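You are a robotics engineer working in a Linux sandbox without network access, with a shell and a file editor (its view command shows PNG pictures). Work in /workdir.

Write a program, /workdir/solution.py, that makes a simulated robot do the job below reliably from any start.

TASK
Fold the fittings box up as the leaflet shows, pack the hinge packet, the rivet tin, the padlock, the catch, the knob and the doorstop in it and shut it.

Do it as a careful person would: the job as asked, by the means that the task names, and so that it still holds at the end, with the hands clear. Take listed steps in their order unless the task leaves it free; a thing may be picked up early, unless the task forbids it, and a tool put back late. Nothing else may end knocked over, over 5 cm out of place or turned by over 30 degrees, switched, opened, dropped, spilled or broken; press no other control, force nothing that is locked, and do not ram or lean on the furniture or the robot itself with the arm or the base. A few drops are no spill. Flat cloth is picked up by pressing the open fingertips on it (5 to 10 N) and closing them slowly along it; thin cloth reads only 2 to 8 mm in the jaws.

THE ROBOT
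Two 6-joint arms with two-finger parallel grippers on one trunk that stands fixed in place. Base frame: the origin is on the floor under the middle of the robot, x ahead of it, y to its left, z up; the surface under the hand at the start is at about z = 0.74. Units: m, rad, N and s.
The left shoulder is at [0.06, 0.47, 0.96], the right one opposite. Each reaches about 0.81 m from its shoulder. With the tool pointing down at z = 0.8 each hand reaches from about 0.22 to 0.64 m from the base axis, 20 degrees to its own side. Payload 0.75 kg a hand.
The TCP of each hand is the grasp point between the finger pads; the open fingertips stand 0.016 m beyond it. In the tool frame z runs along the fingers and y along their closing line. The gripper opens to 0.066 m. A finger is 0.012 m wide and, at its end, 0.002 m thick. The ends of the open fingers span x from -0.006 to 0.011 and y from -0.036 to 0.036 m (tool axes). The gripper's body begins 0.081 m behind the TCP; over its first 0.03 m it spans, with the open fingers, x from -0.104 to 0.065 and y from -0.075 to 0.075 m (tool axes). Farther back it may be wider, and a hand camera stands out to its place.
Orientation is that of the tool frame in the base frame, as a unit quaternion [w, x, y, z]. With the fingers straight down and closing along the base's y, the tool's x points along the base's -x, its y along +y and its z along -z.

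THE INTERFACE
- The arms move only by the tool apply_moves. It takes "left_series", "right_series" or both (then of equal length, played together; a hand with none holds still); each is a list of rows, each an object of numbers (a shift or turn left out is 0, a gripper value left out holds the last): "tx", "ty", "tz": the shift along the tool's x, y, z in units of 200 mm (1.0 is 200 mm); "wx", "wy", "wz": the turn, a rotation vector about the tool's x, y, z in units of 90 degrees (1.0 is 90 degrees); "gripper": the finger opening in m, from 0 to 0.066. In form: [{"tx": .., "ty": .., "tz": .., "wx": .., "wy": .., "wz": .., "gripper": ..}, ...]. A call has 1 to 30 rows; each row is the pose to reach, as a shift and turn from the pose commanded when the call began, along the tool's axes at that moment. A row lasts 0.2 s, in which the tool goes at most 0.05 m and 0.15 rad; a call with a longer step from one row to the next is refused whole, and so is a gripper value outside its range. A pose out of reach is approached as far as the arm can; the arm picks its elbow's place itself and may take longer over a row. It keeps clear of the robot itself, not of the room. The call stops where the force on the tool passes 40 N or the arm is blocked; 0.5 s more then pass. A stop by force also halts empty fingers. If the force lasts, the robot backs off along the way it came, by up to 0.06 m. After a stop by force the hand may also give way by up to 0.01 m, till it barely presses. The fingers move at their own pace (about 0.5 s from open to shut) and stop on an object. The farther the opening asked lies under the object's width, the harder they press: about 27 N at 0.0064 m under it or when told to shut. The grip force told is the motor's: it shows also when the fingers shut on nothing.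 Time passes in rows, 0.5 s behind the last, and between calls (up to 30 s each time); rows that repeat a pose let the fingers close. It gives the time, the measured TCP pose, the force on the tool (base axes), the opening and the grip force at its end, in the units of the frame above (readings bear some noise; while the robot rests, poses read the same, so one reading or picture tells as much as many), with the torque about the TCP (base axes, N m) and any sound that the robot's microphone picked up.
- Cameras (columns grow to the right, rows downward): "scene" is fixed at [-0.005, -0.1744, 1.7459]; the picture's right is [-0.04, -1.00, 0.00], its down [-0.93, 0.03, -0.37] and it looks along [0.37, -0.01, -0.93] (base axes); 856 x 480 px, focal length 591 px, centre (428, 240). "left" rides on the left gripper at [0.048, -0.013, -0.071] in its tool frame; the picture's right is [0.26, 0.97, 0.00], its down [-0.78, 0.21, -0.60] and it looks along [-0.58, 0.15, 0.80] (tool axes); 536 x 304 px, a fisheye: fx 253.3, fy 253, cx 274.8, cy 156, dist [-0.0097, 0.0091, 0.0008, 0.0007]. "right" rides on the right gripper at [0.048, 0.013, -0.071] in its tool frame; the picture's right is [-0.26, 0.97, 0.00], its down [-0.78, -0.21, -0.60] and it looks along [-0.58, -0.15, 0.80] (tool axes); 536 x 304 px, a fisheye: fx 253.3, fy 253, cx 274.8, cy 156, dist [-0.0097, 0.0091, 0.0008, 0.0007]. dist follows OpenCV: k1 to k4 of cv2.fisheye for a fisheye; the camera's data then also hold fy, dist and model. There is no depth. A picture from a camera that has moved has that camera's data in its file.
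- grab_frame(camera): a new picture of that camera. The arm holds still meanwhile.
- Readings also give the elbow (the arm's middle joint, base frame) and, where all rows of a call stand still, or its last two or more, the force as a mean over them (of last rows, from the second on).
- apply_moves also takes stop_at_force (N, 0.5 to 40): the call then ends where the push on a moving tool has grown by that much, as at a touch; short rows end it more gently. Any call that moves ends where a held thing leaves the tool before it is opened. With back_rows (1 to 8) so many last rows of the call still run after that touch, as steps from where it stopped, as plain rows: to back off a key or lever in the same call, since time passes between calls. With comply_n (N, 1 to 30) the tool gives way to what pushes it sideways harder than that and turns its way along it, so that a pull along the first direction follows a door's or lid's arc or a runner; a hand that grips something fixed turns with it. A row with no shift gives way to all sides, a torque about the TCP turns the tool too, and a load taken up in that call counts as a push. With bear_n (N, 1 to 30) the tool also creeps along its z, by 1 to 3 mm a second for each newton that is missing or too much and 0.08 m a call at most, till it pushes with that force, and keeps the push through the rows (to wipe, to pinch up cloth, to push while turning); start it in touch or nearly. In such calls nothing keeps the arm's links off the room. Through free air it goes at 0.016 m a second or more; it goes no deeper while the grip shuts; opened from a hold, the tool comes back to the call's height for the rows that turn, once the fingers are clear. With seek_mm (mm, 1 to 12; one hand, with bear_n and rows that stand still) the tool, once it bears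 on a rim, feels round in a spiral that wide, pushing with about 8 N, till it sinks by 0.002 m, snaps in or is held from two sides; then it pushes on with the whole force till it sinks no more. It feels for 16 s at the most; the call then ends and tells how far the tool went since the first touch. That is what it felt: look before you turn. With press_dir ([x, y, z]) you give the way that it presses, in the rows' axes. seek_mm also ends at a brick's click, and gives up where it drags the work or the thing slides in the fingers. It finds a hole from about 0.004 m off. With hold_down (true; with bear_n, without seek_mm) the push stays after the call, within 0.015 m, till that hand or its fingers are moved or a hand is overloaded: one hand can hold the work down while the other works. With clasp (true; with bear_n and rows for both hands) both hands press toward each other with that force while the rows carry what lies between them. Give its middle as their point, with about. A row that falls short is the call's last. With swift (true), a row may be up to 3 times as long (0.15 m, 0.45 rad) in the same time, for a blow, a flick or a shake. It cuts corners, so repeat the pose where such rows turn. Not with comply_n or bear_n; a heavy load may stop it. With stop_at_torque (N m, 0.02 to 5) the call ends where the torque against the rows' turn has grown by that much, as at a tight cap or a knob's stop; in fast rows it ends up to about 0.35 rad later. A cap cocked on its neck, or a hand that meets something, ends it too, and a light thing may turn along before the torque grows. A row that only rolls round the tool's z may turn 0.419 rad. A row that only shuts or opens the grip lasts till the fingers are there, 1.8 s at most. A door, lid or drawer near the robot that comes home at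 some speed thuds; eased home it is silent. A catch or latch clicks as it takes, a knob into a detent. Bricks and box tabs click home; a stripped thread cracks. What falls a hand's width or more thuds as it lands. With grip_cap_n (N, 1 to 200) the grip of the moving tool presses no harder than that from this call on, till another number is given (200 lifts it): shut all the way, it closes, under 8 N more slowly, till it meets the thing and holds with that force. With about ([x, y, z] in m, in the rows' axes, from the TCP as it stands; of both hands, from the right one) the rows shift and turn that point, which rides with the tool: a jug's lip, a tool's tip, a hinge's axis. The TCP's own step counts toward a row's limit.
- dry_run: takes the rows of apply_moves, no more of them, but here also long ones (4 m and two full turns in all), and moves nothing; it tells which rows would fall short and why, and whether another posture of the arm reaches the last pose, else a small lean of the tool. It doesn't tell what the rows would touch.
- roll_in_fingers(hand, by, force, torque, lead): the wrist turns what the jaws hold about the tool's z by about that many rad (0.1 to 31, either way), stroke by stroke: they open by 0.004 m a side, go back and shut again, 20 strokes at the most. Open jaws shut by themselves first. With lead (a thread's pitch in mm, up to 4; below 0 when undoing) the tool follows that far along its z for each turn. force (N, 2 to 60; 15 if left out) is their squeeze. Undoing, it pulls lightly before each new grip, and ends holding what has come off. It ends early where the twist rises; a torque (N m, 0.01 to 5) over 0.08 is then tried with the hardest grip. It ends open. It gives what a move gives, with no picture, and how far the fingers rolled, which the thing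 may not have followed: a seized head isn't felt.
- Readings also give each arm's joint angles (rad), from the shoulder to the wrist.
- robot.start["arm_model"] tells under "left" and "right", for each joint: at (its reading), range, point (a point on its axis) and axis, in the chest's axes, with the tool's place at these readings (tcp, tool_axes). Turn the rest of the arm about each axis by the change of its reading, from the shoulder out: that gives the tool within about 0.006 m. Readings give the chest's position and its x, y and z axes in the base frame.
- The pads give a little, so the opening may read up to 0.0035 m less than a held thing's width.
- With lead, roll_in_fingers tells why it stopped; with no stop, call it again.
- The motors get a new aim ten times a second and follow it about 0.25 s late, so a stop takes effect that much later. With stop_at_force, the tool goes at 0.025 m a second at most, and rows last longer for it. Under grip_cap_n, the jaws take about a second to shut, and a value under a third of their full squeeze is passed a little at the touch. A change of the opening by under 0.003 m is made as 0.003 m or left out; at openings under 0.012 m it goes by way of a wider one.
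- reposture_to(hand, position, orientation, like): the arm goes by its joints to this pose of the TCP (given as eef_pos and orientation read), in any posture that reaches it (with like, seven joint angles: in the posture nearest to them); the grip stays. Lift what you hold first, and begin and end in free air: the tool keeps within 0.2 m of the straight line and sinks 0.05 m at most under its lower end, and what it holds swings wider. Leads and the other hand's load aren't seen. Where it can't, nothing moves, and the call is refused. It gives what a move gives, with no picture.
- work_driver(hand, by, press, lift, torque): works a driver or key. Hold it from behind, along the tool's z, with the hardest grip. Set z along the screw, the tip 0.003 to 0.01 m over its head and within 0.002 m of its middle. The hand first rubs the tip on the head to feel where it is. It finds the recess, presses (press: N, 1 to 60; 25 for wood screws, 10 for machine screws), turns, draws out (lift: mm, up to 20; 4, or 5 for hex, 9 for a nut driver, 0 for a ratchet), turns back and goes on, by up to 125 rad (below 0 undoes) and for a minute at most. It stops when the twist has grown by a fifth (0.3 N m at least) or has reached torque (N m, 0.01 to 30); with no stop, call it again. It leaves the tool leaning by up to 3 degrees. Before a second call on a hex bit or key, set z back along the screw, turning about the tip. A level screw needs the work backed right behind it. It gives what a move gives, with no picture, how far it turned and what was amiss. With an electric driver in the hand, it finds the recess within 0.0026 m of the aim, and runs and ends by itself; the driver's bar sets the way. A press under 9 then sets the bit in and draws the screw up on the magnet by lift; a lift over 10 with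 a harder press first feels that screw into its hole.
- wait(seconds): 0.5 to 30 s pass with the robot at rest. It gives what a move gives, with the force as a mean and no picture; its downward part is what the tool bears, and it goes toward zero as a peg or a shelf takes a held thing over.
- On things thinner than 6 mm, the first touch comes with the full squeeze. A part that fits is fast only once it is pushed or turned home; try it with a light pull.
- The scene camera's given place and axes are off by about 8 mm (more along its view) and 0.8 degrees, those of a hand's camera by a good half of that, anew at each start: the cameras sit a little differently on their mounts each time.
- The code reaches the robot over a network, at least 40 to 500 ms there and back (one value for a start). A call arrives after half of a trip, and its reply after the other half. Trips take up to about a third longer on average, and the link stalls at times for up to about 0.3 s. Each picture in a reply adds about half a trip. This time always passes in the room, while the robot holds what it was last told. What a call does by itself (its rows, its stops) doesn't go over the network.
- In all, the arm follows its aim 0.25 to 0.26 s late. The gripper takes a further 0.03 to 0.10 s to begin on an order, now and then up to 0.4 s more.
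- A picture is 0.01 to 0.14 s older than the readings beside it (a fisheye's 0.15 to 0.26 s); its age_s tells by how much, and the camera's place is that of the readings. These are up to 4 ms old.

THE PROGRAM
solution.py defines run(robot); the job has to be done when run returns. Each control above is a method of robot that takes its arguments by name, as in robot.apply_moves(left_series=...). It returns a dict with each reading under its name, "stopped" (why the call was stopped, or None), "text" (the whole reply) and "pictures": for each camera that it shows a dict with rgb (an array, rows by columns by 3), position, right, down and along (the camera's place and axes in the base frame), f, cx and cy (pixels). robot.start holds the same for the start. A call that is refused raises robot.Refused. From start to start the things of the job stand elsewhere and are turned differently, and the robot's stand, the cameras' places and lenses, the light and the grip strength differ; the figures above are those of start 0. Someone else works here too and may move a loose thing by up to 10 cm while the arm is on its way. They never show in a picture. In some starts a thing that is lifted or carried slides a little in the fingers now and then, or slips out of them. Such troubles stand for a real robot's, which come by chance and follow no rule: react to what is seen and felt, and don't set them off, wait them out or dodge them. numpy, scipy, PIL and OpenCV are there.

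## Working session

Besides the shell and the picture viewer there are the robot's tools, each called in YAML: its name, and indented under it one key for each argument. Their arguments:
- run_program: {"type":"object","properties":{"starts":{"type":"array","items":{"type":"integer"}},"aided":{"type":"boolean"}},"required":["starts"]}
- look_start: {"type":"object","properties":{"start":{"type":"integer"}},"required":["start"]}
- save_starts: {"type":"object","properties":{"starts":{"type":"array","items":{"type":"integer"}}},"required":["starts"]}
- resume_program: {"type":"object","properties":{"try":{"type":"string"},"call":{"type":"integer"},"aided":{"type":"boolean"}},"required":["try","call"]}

Start 0 reads:
time_s: 0.0
left_eef_pos: [0.2874, -0.0061, 0.9864]
left_orientation: [-0.004, 0.002, 1.0, 0.008]
left_wrist_force: [0.1, 0.6, -1.1]
left_moment: [-0.03, 0.02, 0.02]
left_grip_width: 0.0659
left_finger_force: 0.0
left_joint angles: [1.124, 0.667, 0.0, 0.813, 0.002, 1.679, 1.121]
left_elbow: [0.1599, 0.26, 1.1589]
right_eef_pos: [0.4195, -0.3434, 0.9974]
right_orientation: [-0.008, -0.001, 1.0, -0.002]
right_wrist_force: [0.8, 0.0, -0.3]
right_moment: [-0.02, -0.01, 0.0]
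right_grip_width: 0.0659
right_finger_force: 0.0
right_joint angles: [0.339, 0.101, 0.0, 1.655, 0.002, 1.403, 0.335]
right_elbow: [0.145, -0.44, 1.2519]
chest position: [-0.0001, -0.0001, 0.96]
chest axes: [[1.0, 0.0, 0.0], [0.0, 1.0, 0.0], [0.0, 0.0, 1.0]]
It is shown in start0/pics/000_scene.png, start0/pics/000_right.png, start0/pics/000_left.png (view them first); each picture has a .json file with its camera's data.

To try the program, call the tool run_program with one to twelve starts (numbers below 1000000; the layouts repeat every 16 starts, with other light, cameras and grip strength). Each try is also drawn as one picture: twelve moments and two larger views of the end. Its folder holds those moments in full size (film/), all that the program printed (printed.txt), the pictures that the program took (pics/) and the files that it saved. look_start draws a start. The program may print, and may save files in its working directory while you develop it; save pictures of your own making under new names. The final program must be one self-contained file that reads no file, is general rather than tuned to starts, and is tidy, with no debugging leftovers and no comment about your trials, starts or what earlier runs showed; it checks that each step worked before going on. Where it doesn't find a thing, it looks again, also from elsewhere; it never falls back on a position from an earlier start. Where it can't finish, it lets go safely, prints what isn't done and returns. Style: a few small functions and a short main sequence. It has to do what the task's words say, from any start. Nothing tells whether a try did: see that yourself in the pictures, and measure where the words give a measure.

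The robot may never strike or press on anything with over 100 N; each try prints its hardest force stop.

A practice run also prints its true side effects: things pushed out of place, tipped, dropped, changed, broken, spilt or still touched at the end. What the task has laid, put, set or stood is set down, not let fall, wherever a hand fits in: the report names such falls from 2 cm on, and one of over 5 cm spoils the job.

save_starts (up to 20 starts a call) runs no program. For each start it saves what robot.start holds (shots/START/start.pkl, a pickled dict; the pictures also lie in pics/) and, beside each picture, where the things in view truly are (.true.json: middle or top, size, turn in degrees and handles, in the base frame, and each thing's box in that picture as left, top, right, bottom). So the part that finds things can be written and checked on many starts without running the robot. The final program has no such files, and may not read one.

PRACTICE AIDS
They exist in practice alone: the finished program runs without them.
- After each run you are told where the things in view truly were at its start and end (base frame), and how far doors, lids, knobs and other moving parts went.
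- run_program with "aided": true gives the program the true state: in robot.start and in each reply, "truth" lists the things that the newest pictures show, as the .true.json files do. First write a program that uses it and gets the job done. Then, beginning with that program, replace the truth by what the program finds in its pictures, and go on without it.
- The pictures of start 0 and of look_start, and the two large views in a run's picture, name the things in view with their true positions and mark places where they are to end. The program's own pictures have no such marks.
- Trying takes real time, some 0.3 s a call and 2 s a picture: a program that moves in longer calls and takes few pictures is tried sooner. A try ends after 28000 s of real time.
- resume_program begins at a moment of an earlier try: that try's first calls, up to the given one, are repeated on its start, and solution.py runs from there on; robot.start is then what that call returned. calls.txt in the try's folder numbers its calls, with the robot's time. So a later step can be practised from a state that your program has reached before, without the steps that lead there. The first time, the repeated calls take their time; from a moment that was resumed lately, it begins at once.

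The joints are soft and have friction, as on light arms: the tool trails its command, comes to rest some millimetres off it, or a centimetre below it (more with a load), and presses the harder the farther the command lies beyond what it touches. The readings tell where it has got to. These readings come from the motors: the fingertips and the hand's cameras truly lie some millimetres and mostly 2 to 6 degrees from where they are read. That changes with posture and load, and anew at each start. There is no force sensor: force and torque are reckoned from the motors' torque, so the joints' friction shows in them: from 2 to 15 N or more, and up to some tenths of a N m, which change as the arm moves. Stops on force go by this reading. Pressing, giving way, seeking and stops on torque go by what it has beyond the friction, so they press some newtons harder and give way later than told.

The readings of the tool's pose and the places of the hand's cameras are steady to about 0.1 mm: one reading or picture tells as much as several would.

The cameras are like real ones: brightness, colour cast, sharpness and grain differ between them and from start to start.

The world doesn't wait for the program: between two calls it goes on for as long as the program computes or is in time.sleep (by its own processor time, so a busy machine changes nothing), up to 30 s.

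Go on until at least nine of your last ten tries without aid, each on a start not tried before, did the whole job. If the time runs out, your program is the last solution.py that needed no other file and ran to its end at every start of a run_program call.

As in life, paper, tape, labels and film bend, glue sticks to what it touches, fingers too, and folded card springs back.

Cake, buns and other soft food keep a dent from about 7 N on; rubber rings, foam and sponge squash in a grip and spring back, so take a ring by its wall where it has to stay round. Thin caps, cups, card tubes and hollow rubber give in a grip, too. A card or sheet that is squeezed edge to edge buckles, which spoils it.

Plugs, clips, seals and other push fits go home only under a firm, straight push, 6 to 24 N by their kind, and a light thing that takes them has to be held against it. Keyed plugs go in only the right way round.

```bash
cd /workdir; ls -laR . | head -50; cat start0/pics/*.json; nproc; free -g; python3 -c "import cv2, scipy, numpy; print(cv2.__version__, scipy.__version__, numpy.__version__)"
```

```text
.:
total 16
drwxr-xr-x  4 agent agent 4096 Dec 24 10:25 .
drwxr-xr-x 22 root  root  4096 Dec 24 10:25 ..
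drwxr-xr-x  2 agent agent 4096 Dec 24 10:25 pics
drwxr-xr-x  3 agent agent 4096 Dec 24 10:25 start0

./pics:
total 8
drwxr-xr-x 2 agent agent 4096 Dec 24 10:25 .
drwxr-xr-x 4 agent agent 4096 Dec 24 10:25 ..

./start0:
total 12
drwxr-xr-x 3 agent agent 4096 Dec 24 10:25 .
drwxr-xr-x 4 agent agent 4096 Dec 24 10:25 ..
drwxr-xr-x 2 agent agent 4096 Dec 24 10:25 pics

./start0/pics:
total 1148
drwxr-xr-x 2 agent agent   4096 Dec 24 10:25 .
drwxr-xr-x 3 agent agent   4096 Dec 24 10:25 ..
-rw-r--r-- 1 agent agent    275 Jan  1  1970 000_left.json
-rw-r--r-- 1 agent agent 245661 Jan  1  1970 000_left.png
-rw-r--r-- 1 agent agent    273 Jan  1  1970 000_right.json
-rw-r--r-- 1 agent agent 235417 Jan  1  1970 000_right.png
-rw-r--r-- 1 agent agent    199 Jan  1  1970 000_scene.json
-rw-r--r-- 1 agent agent 670500 Jan  1  1970 000_scene.png
{"position": [0.2392, -0.0197, 1.0574], "right": [-0.2529, 0.9673, 0.0159], "down": [0.7819, 0.1947, 0.5922], "along": [0.5698, 0.1622, -0.8057], "f": 253.3, "cx": 274.8, "cy": 156.0, "fy": 253.0, "dist": [-0.0097, 0.0091, 0.0008, 0.0007], "model": "fisheye", "age_s": 0.239}{"position": [0.372, -0.33, 1.0693], "right": [0.2544, 0.967, -0.0093], "down": [0.7859, -0.2011, 0.5847], "along": [0.5635, -0.1561, -0.8112], "f": 253.3, "cx": 274.8, "cy": 156.0, "fy": 253.0, "dist": [-0.0097, 0.0091, 0.0008, 0.0007], "model": "fisheye", "age_s": 0.226}{"position": [-0.005, -0.1744, 1.7459], "right": [-0.0358, -0.9994, 0.0], "down": [-0.9297, 0.0333, -0.3669], "along": [0.3666, -0.0131, -0.9303], "f": 591.1, "cx": 428.0, "cy": 240.0, "age_s": 0.12}2
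               total        used        free      shared  buff/cache   available
Mem:               3           0           3           0           0           3
Swap:              0           0           0
4.12.0 1.16.1 2.3.5
```

View /workdir/start0/pics/000_scene.png

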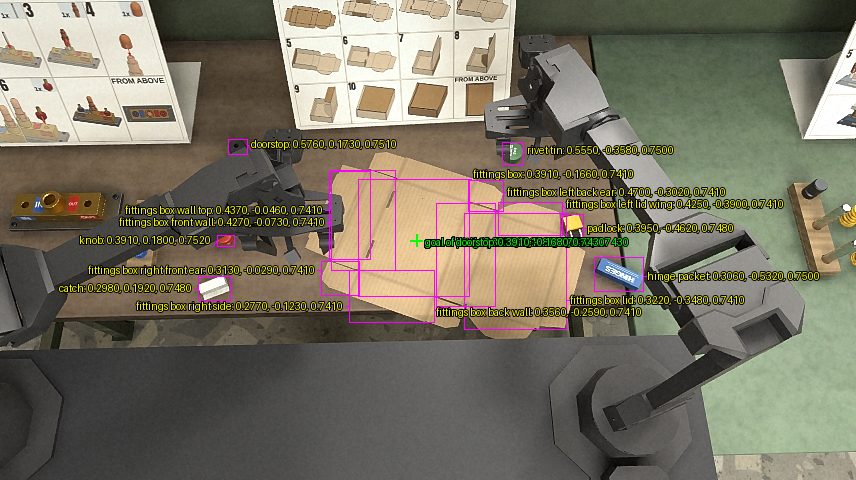

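View /workdir/start0/pics/000_right.png

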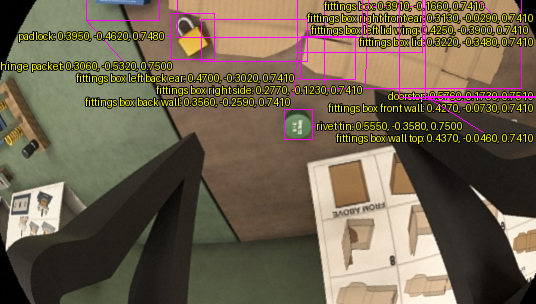

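View /workdir/start0/pics/000_left.png

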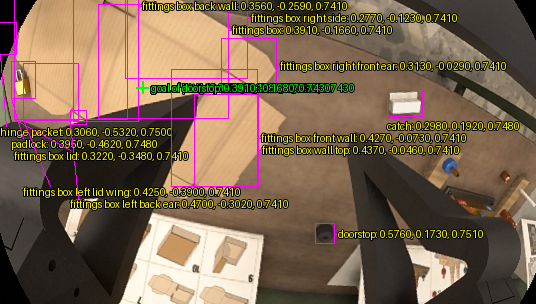

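save_starts:
  starts: [0,1,2,3,4,5,6,7,8,9,10,11,12,13,14,15]

```text
shots/0: start.pkl, pics/000_scene.true.json, pics/000_right.true.json, pics/000_left.true.json
shots/1: start.pkl, pics/000_scene.true.json, pics/000_right.true.json, pics/000_left.true.json
shots/2: start.pkl, pics/000_scene.true.json, pics/000_right.true.json, pics/000_left.true.json
shots/3: start.pkl, pics/000_scene.true.json, pics/000_right.true.json, pics/000_left.true.json
shots/4: start.pkl, pics/000_scene.true.json, pics/000_right.true.json, pics/000_left.true.json
shots/5: start.pkl, pics/000_scene.true.json, pics/000_right.true.json, pics/000_left.true.json
shots/6: start.pkl, pics/000_scene.true.json, pics/000_right.true.json, pics/000_left.true.json
shots/7: start.pkl, pics/000_scene.true.json, pics/000_right.true.json, pics/000_left.true.json
shots/8: start.pkl, pics/000_scene.true.json, pics/000_right.true.json, pics/000_left.true.json
shots/9: start.pkl, pics/000_scene.true.json, pics/000_right.true.json, pics/000_left.true.json
shots/10: start.pkl, pics/000_scene.true.json, pics/000_right.true.json, pics/000_left.true.json
shots/11: start.pkl, pics/000_scene.true.json, pics/000_right.true.json, pics/000_left.true.json
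shots/12: start.pkl, pics/000_scene.true.json, pics/000_right.true.json, pics/000_left.true.json
shots/13: start.pkl, pics/000_scene.true.json, pics/000_right.true.json, pics/000_left.true.json
shots/14: start.pkl, pics/000_scene.true.json, pics/000_right.true.json, pics/000_left.true.json
shots/15: start.pkl, pics/000_scene.true.json, pics/000_right.true.json, pics/000_left.true.json
```

```bash
cd /workdir; ls -R shots/0; cat shots/0/pics/000_scene.true.json; python3 -c "
import pickle
d=pickle.load(open('shots/0/start.pkl','rb'))
for k,v in d.items():
    if k=='pictures':
        for c,p in v.items(): print(c,{a:(b if a!='rgb' else b.shape) for a,b in p.items()})
    else: print(k,repr(v))
"
```

```text
shots/0:
pics
start.pkl

shots/0/pics:
000_left.json
000_left.png
000_left.true.json
000_right.json
000_right.png
000_right.true.json
000_scene.json
000_scene.png
000_scene.true.json
{"time_s": 0.0, "things": [{"name": "fittings box", "centre": [0.391, -0.166, 0.741], "size": [0.193, 0.148, 0.003], "yaw": 159.0, "tilt": 0, "foot_top_z": [0.74, 0.743], "box": [358, 179, 469, 296]}, {"name": "hinge packet", "centre": [0.306, -0.532, 0.75], "size": [0.079, 0.025, 0.02], "yaw": 62.0, "tilt": 0, "foot_top_z": [0.74, 0.76], "box": [594, 257, 643, 291]}, {"name": "fittings box inside", "top": [0.391, -0.168, 0.743], "size": [0.166, 0.111], "yaw": 159.0}, {"name": "rivet tin", "centre": [0.555, -0.358, 0.75], "size": [0.039, 0.039, 0.02], "yaw": -12.0, "tilt": 0, "foot_top_z": [0.74, 0.76], "box": [502, 142, 523, 164]}, {"name": "padlock", "centre": [0.395, -0.462, 0.748], "size": [0.054, 0.034, 0.016], "yaw": -167.0, "tilt": 0, "foot_top_z": [0.74, 0.756], "box": [560, 214, 583, 242]}, {"name": "catch", "centre": [0.298, 0.192, 0.748], "size": [0.046, 0.028, 0.016], "yaw":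 112.0, "tilt": 0, "foot_top_z": [0.74, 0.756], "box": [198, 276, 230, 300]}, {"name": "knob", "centre": [0.391, 0.18, 0.752], "size": [0.03, 0.03, 0.024], "yaw": -83.0, "tilt": 0, "foot_top_z": [0.74, 0.764], "box": [217, 235, 234, 246]}, {"name": "doorstop", "centre": [0.576, 0.173, 0.751], "size": [0.034, 0.034, 0.022], "yaw": 49.0, "tilt": 0, "foot_top_z": [0.74, 0.762], "box": [228, 139, 247, 154]}, {"name": "fittings box right front ear", "centre": [0.313, -0.029, 0.741], "handles": [[0.325, -0.01, 0.741]], "moves": "turns", "axis": [0.93, -0.36, 0.0], "pivot": [0.302, -0.056, 0.741], "now": -0.0, "shut_open": [90.0, 0.0], "box": [321, 261, 359, 295]}, {"name": "fittings box left lid wing", "centre": [0.425, -0.39, 0.741], "handles": [[0.436, -0.407, 0.741]], "moves": "turns", "axis": [-0.36, -0.93, 0.0], "pivot": [0.408, -0.381, 0.741], "now": 0.0, "shut_open": [90.0, 0.0], "box": [498, 202, 562, 235]}, {"name": "fittings box left back ear", "centre": [0.47, -0.302, 0.741], "handles": [[0.453, -0.319, 0.741]], "moves": "turns", "axis": [-0.93, 0.36, 0.0], "pivot": [0.481, -0.276, 0.741], "now": 0.0, "shut_open": [90.0, 0.0], "box": [468, 180, 503, 211]}, {"name": "fittings box right side", "centre": [0.277, -0.123, 0.741], "moves": "turns", "axis": [0.36, 0.93, 0.0], "pivot": [0.301, -0.132, 0.741], "now": 0.0, "shut_open": [90.0, 0.0], "box": [349, 270, 434, 322]}, {"name": "fittings box lid", "centre": [0.322, -0.348, 0.741], "moves": "turns", "axis": [-0.93, 0.36, 0.0], "pivot": [0.347, -0.283, 0.741], "now": -0.0, "shut_open": [90.0, 0.0], "box": [464, 213, 566, 329]}, {"name": "fittings box back wall", "centre": [0.356, -0.259, 0.741], "moves": "turns", "axis": [-0.93, 0.36, 0.0], "pivot": [0.365, -0.235, 0.741], "now": -0.0, "shut_open": [90.0, 0.0], "box":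 [436, 203, 495, 306]}, {"name": "fittings box front wall", "centre": [0.427, -0.073, 0.741], "moves": "turns", "axis": [0.93, -0.36, 0.0], "pivot": [0.418, -0.097, 0.741], "now": -0.0, "shut_open": [90.0, 0.0], "box": [331, 170, 395, 270]}, {"name": "fittings box wall top", "centre": [0.437, -0.046, 0.741], "moves": "turns", "axis": [0.93, -0.36, 0.0], "pivot": [0.436, -0.049, 0.741], "now": -0.0, "shut_open": [90.0, 0.0], "box": [329, 171, 370, 259]}]}stopped None
text 'time_s: 0.0\nleft_eef_pos: [0.2874, -0.0061, 0.9864]\nleft_orientation: [-0.004, 0.002, 1.0, 0.008]\nleft_wrist_force: [0.1, 0.6, -1.1]\nleft_moment: [-0.03, 0.02, 0.02]\nleft_grip_width: 0.0659\nleft_finger_force: 0.0\nleft_joint angles: [1.124, 0.667, 0.0, 0.813, 0.002, 1.679, 1.121]\nleft_elbow: [0.1599, 0.26, 1.1589]\nright_eef_pos: [0.4195, -0.3434, 0.9974]\nright_orientation: [-0.008, -0.001, 1.0, -0.002]\nright_wrist_force: [0.8, 0.0, -0.3]\nright_moment: [-0.02, -0.01, 0.0]\nright_grip_width: 0.0659\nright_finger_force: 0.0\nright_joint angles: [0.339, 0.101, 0.0, 1.655, 0.002, 1.403, 0.335]\nright_elbow: [0.145, -0.44, 1.2519]\nchest position: [-0.0001, -0.0001, 0.96]\nchest axes: [[1.0, 0.0, 0.0], [0.0, 1.0, 0.0], [0.0, 0.0, 1.0]]'
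time_s 0.0
left_eef_pos [0.2874, -0.0061, 0.9864]
left_orientation [-0.004, 0.002, 1.0, 0.008]
left_wrist_force [0.1, 0.6, -1.1]
left_moment [-0.03, 0.02, 0.02]
left_grip_width 0.0659
left_finger_force 0.0
left_joint angles [1.124, 0.667, 0.0, 0.813, 0.002, 1.679, 1.121]
left_elbow [0.1599, 0.26, 1.1589]
right_eef_pos [0.4195, -0.3434, 0.9974]
right_orientation [-0.008, -0.001, 1.0, -0.002]
right_wrist_force [0.8, 0.0, -0.3]
right_moment [-0.02, -0.01, 0.0]
right_grip_width 0.0659
right_finger_force 0.0
right_joint angles [0.339, 0.101, 0.0, 1.655, 0.002, 1.403, 0.335]
right_elbow [0.145, -0.44, 1.2519]
chest position [-0.0001, -0.0001, 0.96]
chest axes [[1.0, 0.0, 0.0], [0.0, 1.0, 0.0], [0.0, 0.0, 1.0]]
scene {'position': array([-0.005 , -0.1744,  1.7459]), 'right': array([-0.0358, -0.9994,  0.    ]), 'down': array([-0.9297,  0.0333, -0.3669]), 'along': array([ 0.3666, -0.0131, -0.9303]), 'f': 591.1, 'cx': 428.0, 'cy': 240.0, 'age_s': 0.12, 'rgb': (480, 856, 3)}
right {'position': array([ 0.372 , -0.33  ,  1.0693]), 'right': array([ 0.2544,  0.967 , -0.0093]), 'down': array([ 0.7859, -0.2011,  0.5847]), 'along': array([ 0.5635, -0.1561, -0.8112]), 'f': 253.3, 'cx': 274.8, 'cy': 156.0, 'fy': 253.0, 'dist': array([-0.0097,  0.0091,  0.0008,  0.0007]), 'model': 'fisheye', 'age_s': 0.226, 'rgb': (304, 536, 3)}
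left {'position': array([ 0.2392, -0.0197,  1.0574]), 'right': array([-0.2529,  0.9673,  0.0159]), 'down': array([0.7819, 0.1947, 0.5922]), 'along': array([ 0.5698,  0.1622, -0.8057]), 'f': 253.3, 'cx': 274.8, 'cy': 156.0, 'fy': 253.0, 'dist': array([-0.0097,  0.0091,  0.0008,  0.0007]), 'model': 'fisheye', 'age_s': 0.239, 'rgb': (304, 536, 3)}
arm_model {'left': {'at': [1.12452, 0.66706, 0.0, 0.81263, 0.00175, 1.6797, 1.11998], 'range': [[-3.05433, 3.05433], [-1.81514, 1.22173], [0.0, 0.0], [0.03491, 3.10669], [-3.05433, 3.05433], [-1.8326, 2.19911], [-3.05433, 3.05433]], 'point': [[0.06, 0.47, -0.0481], [0.06, 0.47, 0.0], [0.06, 0.47, 0.0], [0.1603, 0.2604, 0.1989], [0.2463, 0.0807, 0.217], [0.2893, -0.0091, 0.2261], [0.2883, -0.0075, 0.1214]], 'axis': [[0.0, 0.0, -1.0], [0.902, 0.4317, 0.0], [0.0, 0.0, 0.0], [0.902, 0.4317, 0.0], [-0.4299, 0.8983, -0.0909], [0.9021, 0.4315, -0.0017], [0.0092, -0.0153, 0.9998]], 'slides': [False, False, False, False, False, False, False], 'tcp': [0.2875, -0.006, 0.0264], 'tool_axes': [[-1.0, 0.0038, 0.0085], [0.0039, 0.9999, 0.0153], [-0.0084, 0.0153, -0.9998]]}, 'right': {'at': [0.3379, 0.1014, 0.0, 1.65457, 0.00192, 1.4029, 0.33563], 'range': [[-3.05433, 3.05433], [-1.81514, 1.22173], [0.0, 0.0], [0.03491, 3.10669], [-3.05433, 3.05433], [-1.8326, 2.19911], [-3.05433, 3.05433]], 'point': [[0.06, -0.47, -0.048], [0.06, -0.47, 0.0], [0.06, -0.47, 0.0], [0.1446, -0.4403, 0.2924], [0.33, -0.3751, 0.2556], [0.4228, -0.3425, 0.2372], [0.421, -0.343, 0.1325]], 'axis': [[0.0, 0.0, 1.0], [-0.3315, 0.9435, 0.0], [0.0, 0.0, 0.0], [-0.3315, 0.9435, 0.0], [0.9273, 0.3258, -0.1841], [-0.3311, 0.9436, 0.0019], [-0.017, -0.0039, -0.9998]], 'slides': [False, False, False, False, False, False, False], 'tcp': [0.4194, -0.3433, 0.0375], 'tool_axes': [[-0.9999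, -0.001, 0.0162], [-0.0011, 1.0, -0.0039], [-0.0162, -0.0039, -0.9999]]}}
```

View /workdir/shots/0/pics/000_scene.png

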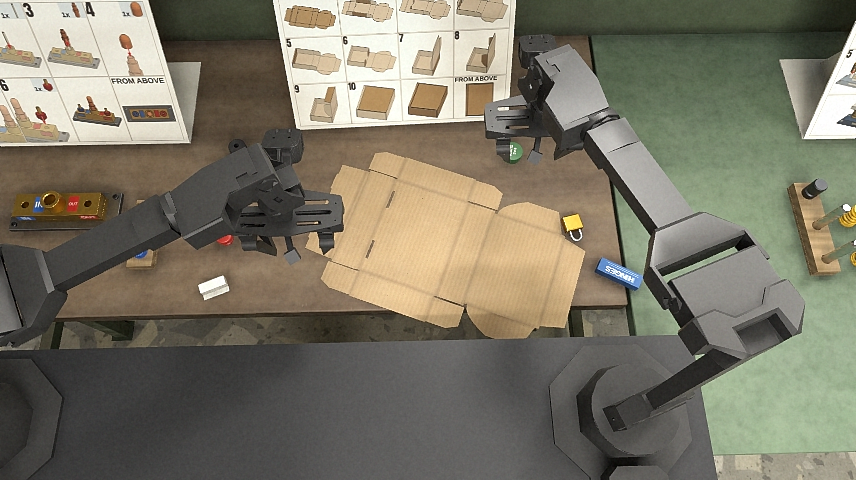

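```bash
cd /workdir; mkdir -p tmp; python3 -c "
import cv2, numpy as np
for g in range(4):
    ims=[cv2.imread(f'shots/{i}/pics/000_scene.png') for i in range(4*g,4*g+4)]
    for i,im in enumerate(ims): cv2.putText(im,str(4*g+i),(10,470),0,1,(0,255,255),2)
    cv2.imwrite(f'tmp/m{g}.png',np.vstack([np.hstack(ims[:2]),np.hstack(ims[2:])]))
"
python3 -c "
import json
for i in range(16):
    d=json.load(open(f'shots/{i}/pics/000_scene.true.json'))
    print(i)
    for t in d['things']:
        if 'moves' not in t: print('   ',t['name'],t.get('centre',t.get('top')),t['size'],t['yaw'],t.get('foot_top_z'))
"
```

```text
0
    fittings box [0.391, -0.166, 0.741] [0.193, 0.148, 0.003] 159.0 [0.74, 0.743]
    hinge packet [0.306, -0.532, 0.75] [0.079, 0.025, 0.02] 62.0 [0.74, 0.76]
    fittings box inside [0.391, -0.168, 0.743] [0.166, 0.111] 159.0 None
    rivet tin [0.555, -0.358, 0.75] [0.039, 0.039, 0.02] -12.0 [0.74, 0.76]
    padlock [0.395, -0.462, 0.748] [0.054, 0.034, 0.016] -167.0 [0.74, 0.756]
    catch [0.298, 0.192, 0.748] [0.046, 0.028, 0.016] 112.0 [0.74, 0.756]
    knob [0.391, 0.18, 0.752] [0.03, 0.03, 0.024] -83.0 [0.74, 0.764]
    doorstop [0.576, 0.173, 0.751] [0.034, 0.034, 0.022] 49.0 [0.74, 0.762]
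1
    fittings box [0.39, 0.049, 0.741] [0.193, 0.148, 0.003] 178.0 [0.74, 0.743]
    hinge packet [0.348, -0.34, 0.75] [0.079, 0.025, 0.02] -32.0 [0.74, 0.76]
    fittings box inside [0.389, 0.048, 0.743] [0.166, 0.111] 178.0 None
    rivet tin [0.555, -0.208, 0.75] [0.039, 0.039, 0.02] 45.0 [0.74, 0.76]
    padlock [0.691, -0.293, 0.748] [0.054, 0.034, 0.016] -155.0 [0.74, 0.756]
    catch [0.415, 0.367, 0.748] [0.046, 0.028, 0.016] 116.0 [0.74, 0.756]
    knob [0.294, 0.367, 0.752] [0.03, 0.03, 0.024] 133.0 [0.74, 0.764]
    doorstop [0.579, 0.17, 0.751] [0.034, 0.034, 0.022] -27.0 [0.74, 0.762]
    die spring [0.326, -0.882, 0.762] [0.03, 0.03, 0.045] -90.0 [0.74, 0.785]
2
    fittings box [0.434, -0.006, 0.741] [0.193, 0.148, 0.003] 171.0 [0.74, 0.743]
    hinge packet [0.415, -0.48, 0.75] [0.079, 0.025, 0.02] 177.0 [0.74, 0.76]
    fittings box inside [0.433, -0.008, 0.743] [0.166, 0.111] 171.0 None
    rivet tin [0.328, -0.354, 0.75] [0.039, 0.039, 0.02] 100.0 [0.74, 0.76]
    padlock [0.519, -0.403, 0.748] [0.054, 0.034, 0.016] 176.0 [0.74, 0.756]
    catch [0.536, 0.209, 0.748] [0.046, 0.028, 0.016] -7.0 [0.74, 0.756]
    knob [0.323, 0.276, 0.752] [0.03, 0.03, 0.024] 88.0 [0.74, 0.764]
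    doorstop [0.472, 0.254, 0.751] [0.034, 0.034, 0.022] -100.0 [0.74, 0.762]
3
    fittings box [0.431, 0.046, 0.741] [0.193, 0.148, 0.003] 175.0 [0.74, 0.743]
    hinge packet [0.342, -0.304, 0.75] [0.079, 0.025, 0.02] -164.0 [0.74, 0.76]
    fittings box inside [0.431, 0.045, 0.743] [0.166, 0.111] 175.0 None
    rivet tin [0.45, -0.361, 0.75] [0.039, 0.039, 0.02] 37.0 [0.74, 0.76]
    padlock [0.686, -0.288, 0.748] [0.054, 0.034, 0.016] 63.0 [0.74, 0.756]
    catch [0.304, 0.286, 0.748] [0.046, 0.028, 0.016] -53.0 [0.74, 0.756]
    knob [0.542, 0.375, 0.752] [0.03, 0.03, 0.024] 35.0 [0.74, 0.764]
    doorstop [0.468, 0.294, 0.751] [0.034, 0.034, 0.022] -63.0 [0.74, 0.762]
4
    fittings box [0.459, -0.005, 0.741] [0.193, 0.148, 0.003] -172.0 [0.74, 0.743]
    hinge packet [0.383, -0.355, 0.75] [0.079, 0.025, 0.02] -170.0 [0.74, 0.76]
    fittings box inside [0.459, -0.007, 0.743] [0.166, 0.111] -172.0 None
    rivet tin [0.288, -0.333, 0.75] [0.039, 0.039, 0.02] 8.0 [0.74, 0.76]
    padlock [0.543, -0.38, 0.748] [0.054, 0.034, 0.016] 105.0 [0.74, 0.756]
    catch [0.533, 0.265, 0.748] [0.046, 0.028, 0.016] 125.0 [0.74, 0.756]
    knob [0.652, 0.172, 0.752] [0.03, 0.03, 0.024] 58.0 [0.74, 0.764]
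    doorstop [0.304, 0.2, 0.751] [0.034, 0.034, 0.022] 117.0 [0.74, 0.762]
5
    fittings box [0.464, -0.002, 0.741] [0.193, 0.148, 0.003] -176.0 [0.74, 0.743]
    hinge packet [0.381, -0.353, 0.75] [0.079, 0.025, 0.02] -104.0 [0.74, 0.76]
    fittings box inside [0.465, -0.004, 0.743] [0.166, 0.111] -176.0 None
    rivet tin [0.305, -0.367, 0.75] [0.039, 0.039, 0.02] -108.0 [0.74, 0.76]
    padlock [0.607, -0.329, 0.748] [0.054, 0.034, 0.016] 4.0 [0.74, 0.756]
    catch [0.686, 0.251, 0.748] [0.046, 0.028, 0.016] 113.0 [0.74, 0.756]
    knob [0.532, 0.274, 0.752] [0.03, 0.03, 0.024] -39.0 [0.74, 0.764]
    doorstop [0.324, 0.209, 0.751] [0.034, 0.034, 0.022] 148.0 [0.74, 0.762]
    water tube [0.363, 0.735, 0.783] [0.008, 0.008, 0.075] -90.0 [0.746, 0.821]
    electrode cap [0.351, 0.645, 0.752] [0.02, 0.02, 0.025] -90.0 [0.74, 0.765]
    flat hinge [0.331, 0.935, 0.759] [0.038, 0.075, 0.005] -90.0 [0.756, 0.761]
6
    fittings box [0.421, -0.152, 0.741] [0.193, 0.148, 0.003] 150.0 [0.74, 0.743]
    hinge packet [0.376, -0.529, 0.75] [0.079, 0.025, 0.02] -164.0 [0.74, 0.76]
    fittings box inside [0.421, -0.154, 0.743] [0.166, 0.111] 150.0 None
    rivet tin [0.27, -0.492, 0.75] [0.039, 0.039, 0.02] -15.0 [0.74, 0.76]
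    padlock [0.498, -0.443, 0.748] [0.054, 0.034, 0.016] 114.0 [0.74, 0.756]
    catch [0.552, 0.046, 0.748] [0.046, 0.028, 0.016] -85.0 [0.74, 0.756]
    knob [0.461, 0.134, 0.752] [0.03, 0.03, 0.024] -98.0 [0.74, 0.764]
    doorstop [0.619, 0.208, 0.751] [0.034, 0.034, 0.022] -13.0 [0.74, 0.762]
7
    fittings box [0.444, -0.03, 0.741] [0.193, 0.148, 0.003] -170.0 [0.74, 0.743]
    hinge packet [0.317, -0.533, 0.75] [0.079, 0.025, 0.02] 30.0 [0.74, 0.76]
    fittings box inside [0.444, -0.032, 0.743] [0.166, 0.111] -170.0 None
    rivet tin [0.405, -0.42, 0.75] [0.039, 0.039, 0.02] 115.0 [0.74, 0.76]
    padlock [0.559, -0.48, 0.748] [0.054, 0.034, 0.016] 150.0 [0.74, 0.756]
    catch [0.297, 0.136, 0.748] [0.046, 0.028, 0.016] 71.0 [0.74, 0.756]
    knob [0.309, 0.202, 0.752] [0.03, 0.03, 0.024] 157.0 [0.74, 0.764]
    doorstop [0.381, 0.213, 0.751] [0.034, 0.034, 0.022] -133.0 [0.74, 0.762]
8
    fittings box [0.349, -0.024, 0.741] [0.193, 0.148, 0.003] 153.0 [0.74, 0.743]
    hinge packet [0.308, -0.38, 0.75] [0.079, 0.025, 0.02] 151.0 [0.74, 0.76]
    fittings box inside [0.349, -0.025, 0.743] [0.166, 0.111] 153.0 None
    rivet tin [0.501, -0.356, 0.75] [0.039, 0.039, 0.02] 149.0 [0.74, 0.76]
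    padlock [0.422, -0.358, 0.748] [0.054, 0.034, 0.016] 8.0 [0.74, 0.756]
    catch [0.25, 0.198, 0.748] [0.046, 0.028, 0.016] 0.0 [0.74, 0.756]
    knob [0.633, 0.281, 0.752] [0.03, 0.03, 0.024] -103.0 [0.74, 0.764]
    doorstop [0.295, 0.284, 0.751] [0.034, 0.034, 0.022] 34.0 [0.74, 0.762]
9
    fittings box [0.443, -0.047, 0.741] [0.193, 0.148, 0.003] -176.0 [0.74, 0.743]
    hinge packet [0.328, -0.502, 0.75] [0.079, 0.025, 0.02] -64.0 [0.74, 0.76]
    fittings box inside [0.443, -0.048, 0.743] [0.166, 0.111] -176.0 None
    rivet tin [0.313, -0.386, 0.75] [0.039, 0.039, 0.02] 135.0 [0.74, 0.76]
    padlock [0.491, -0.45, 0.748] [0.054, 0.034, 0.016] -85.0 [0.74, 0.756]
    catch [0.425, 0.192, 0.748] [0.046, 0.028, 0.016] 7.0 [0.74, 0.756]
    knob [0.314, 0.234, 0.752] [0.03, 0.03, 0.024] -50.0 [0.74, 0.764]
    doorstop [0.648, 0.127, 0.751] [0.034, 0.034, 0.022] 109.0 [0.74, 0.762]
10
    fittings box [0.48, 0.035, 0.741] [0.193, 0.148, 0.003] 170.0 [0.74, 0.743]
    hinge packet [0.412, -0.391, 0.75] [0.079, 0.025, 0.02] 131.0 [0.74, 0.76]
    fittings box inside [0.48, 0.033, 0.743] [0.166, 0.111] 170.0 None
    rivet tin [0.414, -0.305, 0.75] [0.039, 0.039, 0.02] 167.0 [0.74, 0.76]
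    padlock [0.507, -0.371, 0.748] [0.054, 0.034, 0.016] -151.0 [0.74, 0.756]
    catch [0.482, 0.292, 0.748] [0.046, 0.028, 0.016] -152.0 [0.74, 0.756]
    knob [0.271, 0.013, 0.752] [0.03, 0.03, 0.024] 76.0 [0.74, 0.764]
    doorstop [0.276, 0.212, 0.751] [0.034, 0.034, 0.022] 116.0 [0.74, 0.762]
11
    fittings box [0.389, -0.011, 0.741] [0.193, 0.148, 0.003] 161.0 [0.74, 0.743]
    hinge packet [0.503, -0.385, 0.75] [0.079, 0.025, 0.02] -13.0 [0.74, 0.76]
    fittings box inside [0.389, -0.013, 0.743] [0.166, 0.111] 161.0 None
    rivet tin [0.529, -0.194, 0.75] [0.039, 0.039, 0.02] -176.0 [0.74, 0.76]
    padlock [0.6, -0.273, 0.748] [0.054, 0.034, 0.016] 173.0 [0.74, 0.756]
    catch [0.41, 0.324, 0.748] [0.046, 0.028, 0.016] -66.0 [0.74, 0.756]
    knob [0.413, 0.231, 0.752] [0.03, 0.03, 0.024] -27.0 [0.74, 0.764]
    doorstop [0.582, 0.169, 0.751] [0.034, 0.034, 0.022] 58.0 [0.74, 0.762]
12
    fittings box [0.399, 0.006, 0.741] [0.193, 0.148, 0.003] 169.0 [0.74, 0.743]
    hinge packet [0.448, -0.398, 0.75] [0.079, 0.025, 0.02] -76.0 [0.74, 0.76]
    fittings box inside [0.399, 0.005, 0.743] [0.166, 0.111] 169.0 None
    rivet tin [0.715, -0.375, 0.75] [0.039, 0.039, 0.02] -101.0 [0.74, 0.76]
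    padlock [0.585, -0.269, 0.748] [0.054, 0.034, 0.016] 14.0 [0.74, 0.756]
    catch [0.366, 0.314, 0.748] [0.046, 0.028, 0.016] 40.0 [0.74, 0.756]
    knob [0.444, 0.296, 0.752] [0.03, 0.03, 0.024] -21.0 [0.74, 0.764]
    doorstop [0.301, 0.262, 0.751] [0.034, 0.034, 0.022] 74.0 [0.74, 0.762]
    die spring [0.326, -0.882, 0.762] [0.03, 0.03, 0.045] -90.0 [0.74, 0.785]
    die spring [0.406, -0.882, 0.762] [0.03, 0.03, 0.045] -90.0 [0.74, 0.785]
13
    fittings box [0.465, 0.047, 0.741] [0.193, 0.148, 0.003] 154.0 [0.74, 0.743]
    hinge packet [0.313, -0.274, 0.75] [0.079, 0.025, 0.02] 65.0 [0.74, 0.76]
    fittings box inside [0.464, 0.046, 0.743] [0.166, 0.111] 154.0 None
    rivet tin [0.401, -0.31, 0.75] [0.039, 0.039, 0.02] -42.0 [0.74, 0.76]
    padlock [0.566, -0.293, 0.748] [0.054, 0.034, 0.016] 99.0 [0.74, 0.756]
    catch [0.581, 0.265, 0.748] [0.046, 0.028, 0.016] 164.0 [0.74, 0.756]
    knob [0.407, 0.276, 0.752] [0.03, 0.03, 0.024] -38.0 [0.74, 0.764]
    doorstop [0.377, 0.337, 0.751] [0.034, 0.034, 0.022] -168.0 [0.74, 0.762]
14
    fittings box [0.395, 0.195, 0.741] [0.193, 0.148, 0.003] 176.0 [0.74, 0.743]
    hinge packet [0.345, -0.236, 0.75] [0.079, 0.025, 0.02] 68.0 [0.74, 0.76]
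    fittings box inside [0.394, 0.194, 0.743] [0.166, 0.111] 176.0 None
    rivet tin [0.484, -0.2, 0.75] [0.039, 0.039, 0.02] 120.0 [0.74, 0.76]
    padlock [0.596, -0.213, 0.748] [0.054, 0.034, 0.016] 25.0 [0.74, 0.756]
    catch [0.484, 0.433, 0.748] [0.046, 0.028, 0.016] 68.0 [0.74, 0.756]
    knob [0.593, 0.377, 0.752] [0.03, 0.03, 0.024] 85.0 [0.74, 0.764]
    doorstop [0.396, 0.446, 0.751] [0.034, 0.034, 0.022] -69.0 [0.74, 0.762]
15
    fittings box [0.391, 0.016, 0.741] [0.193, 0.148, 0.003] 178.0 [0.74, 0.743]
    hinge packet [0.687, -0.311, 0.75] [0.079, 0.025, 0.02] -86.0 [0.74, 0.76]
    fittings box inside [0.391, 0.014, 0.743] [0.166, 0.111] 178.0 None
    rivet tin [0.525, -0.289, 0.75] [0.039, 0.039, 0.02] -31.0 [0.74, 0.76]
    padlock [0.457, -0.334, 0.748] [0.054, 0.034, 0.016] 78.0 [0.74, 0.756]
    catch [0.437, 0.267, 0.748] [0.046, 0.028, 0.016] 96.0 [0.74, 0.756]
    knob [0.385, 0.297, 0.752] [0.03, 0.03, 0.024] -76.0 [0.74, 0.764]
    doorstop [0.666, 0.284, 0.751] [0.034, 0.034, 0.022] -121.0 [0.74, 0.762]
    die spring [0.326, -0.882, 0.762] [0.03, 0.03, 0.045] -90.0 [0.74, 0.785]
    die spring [0.406, -0.882, 0.762] [0.03, 0.03, 0.045] -90.0 [0.74, 0.785]
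```

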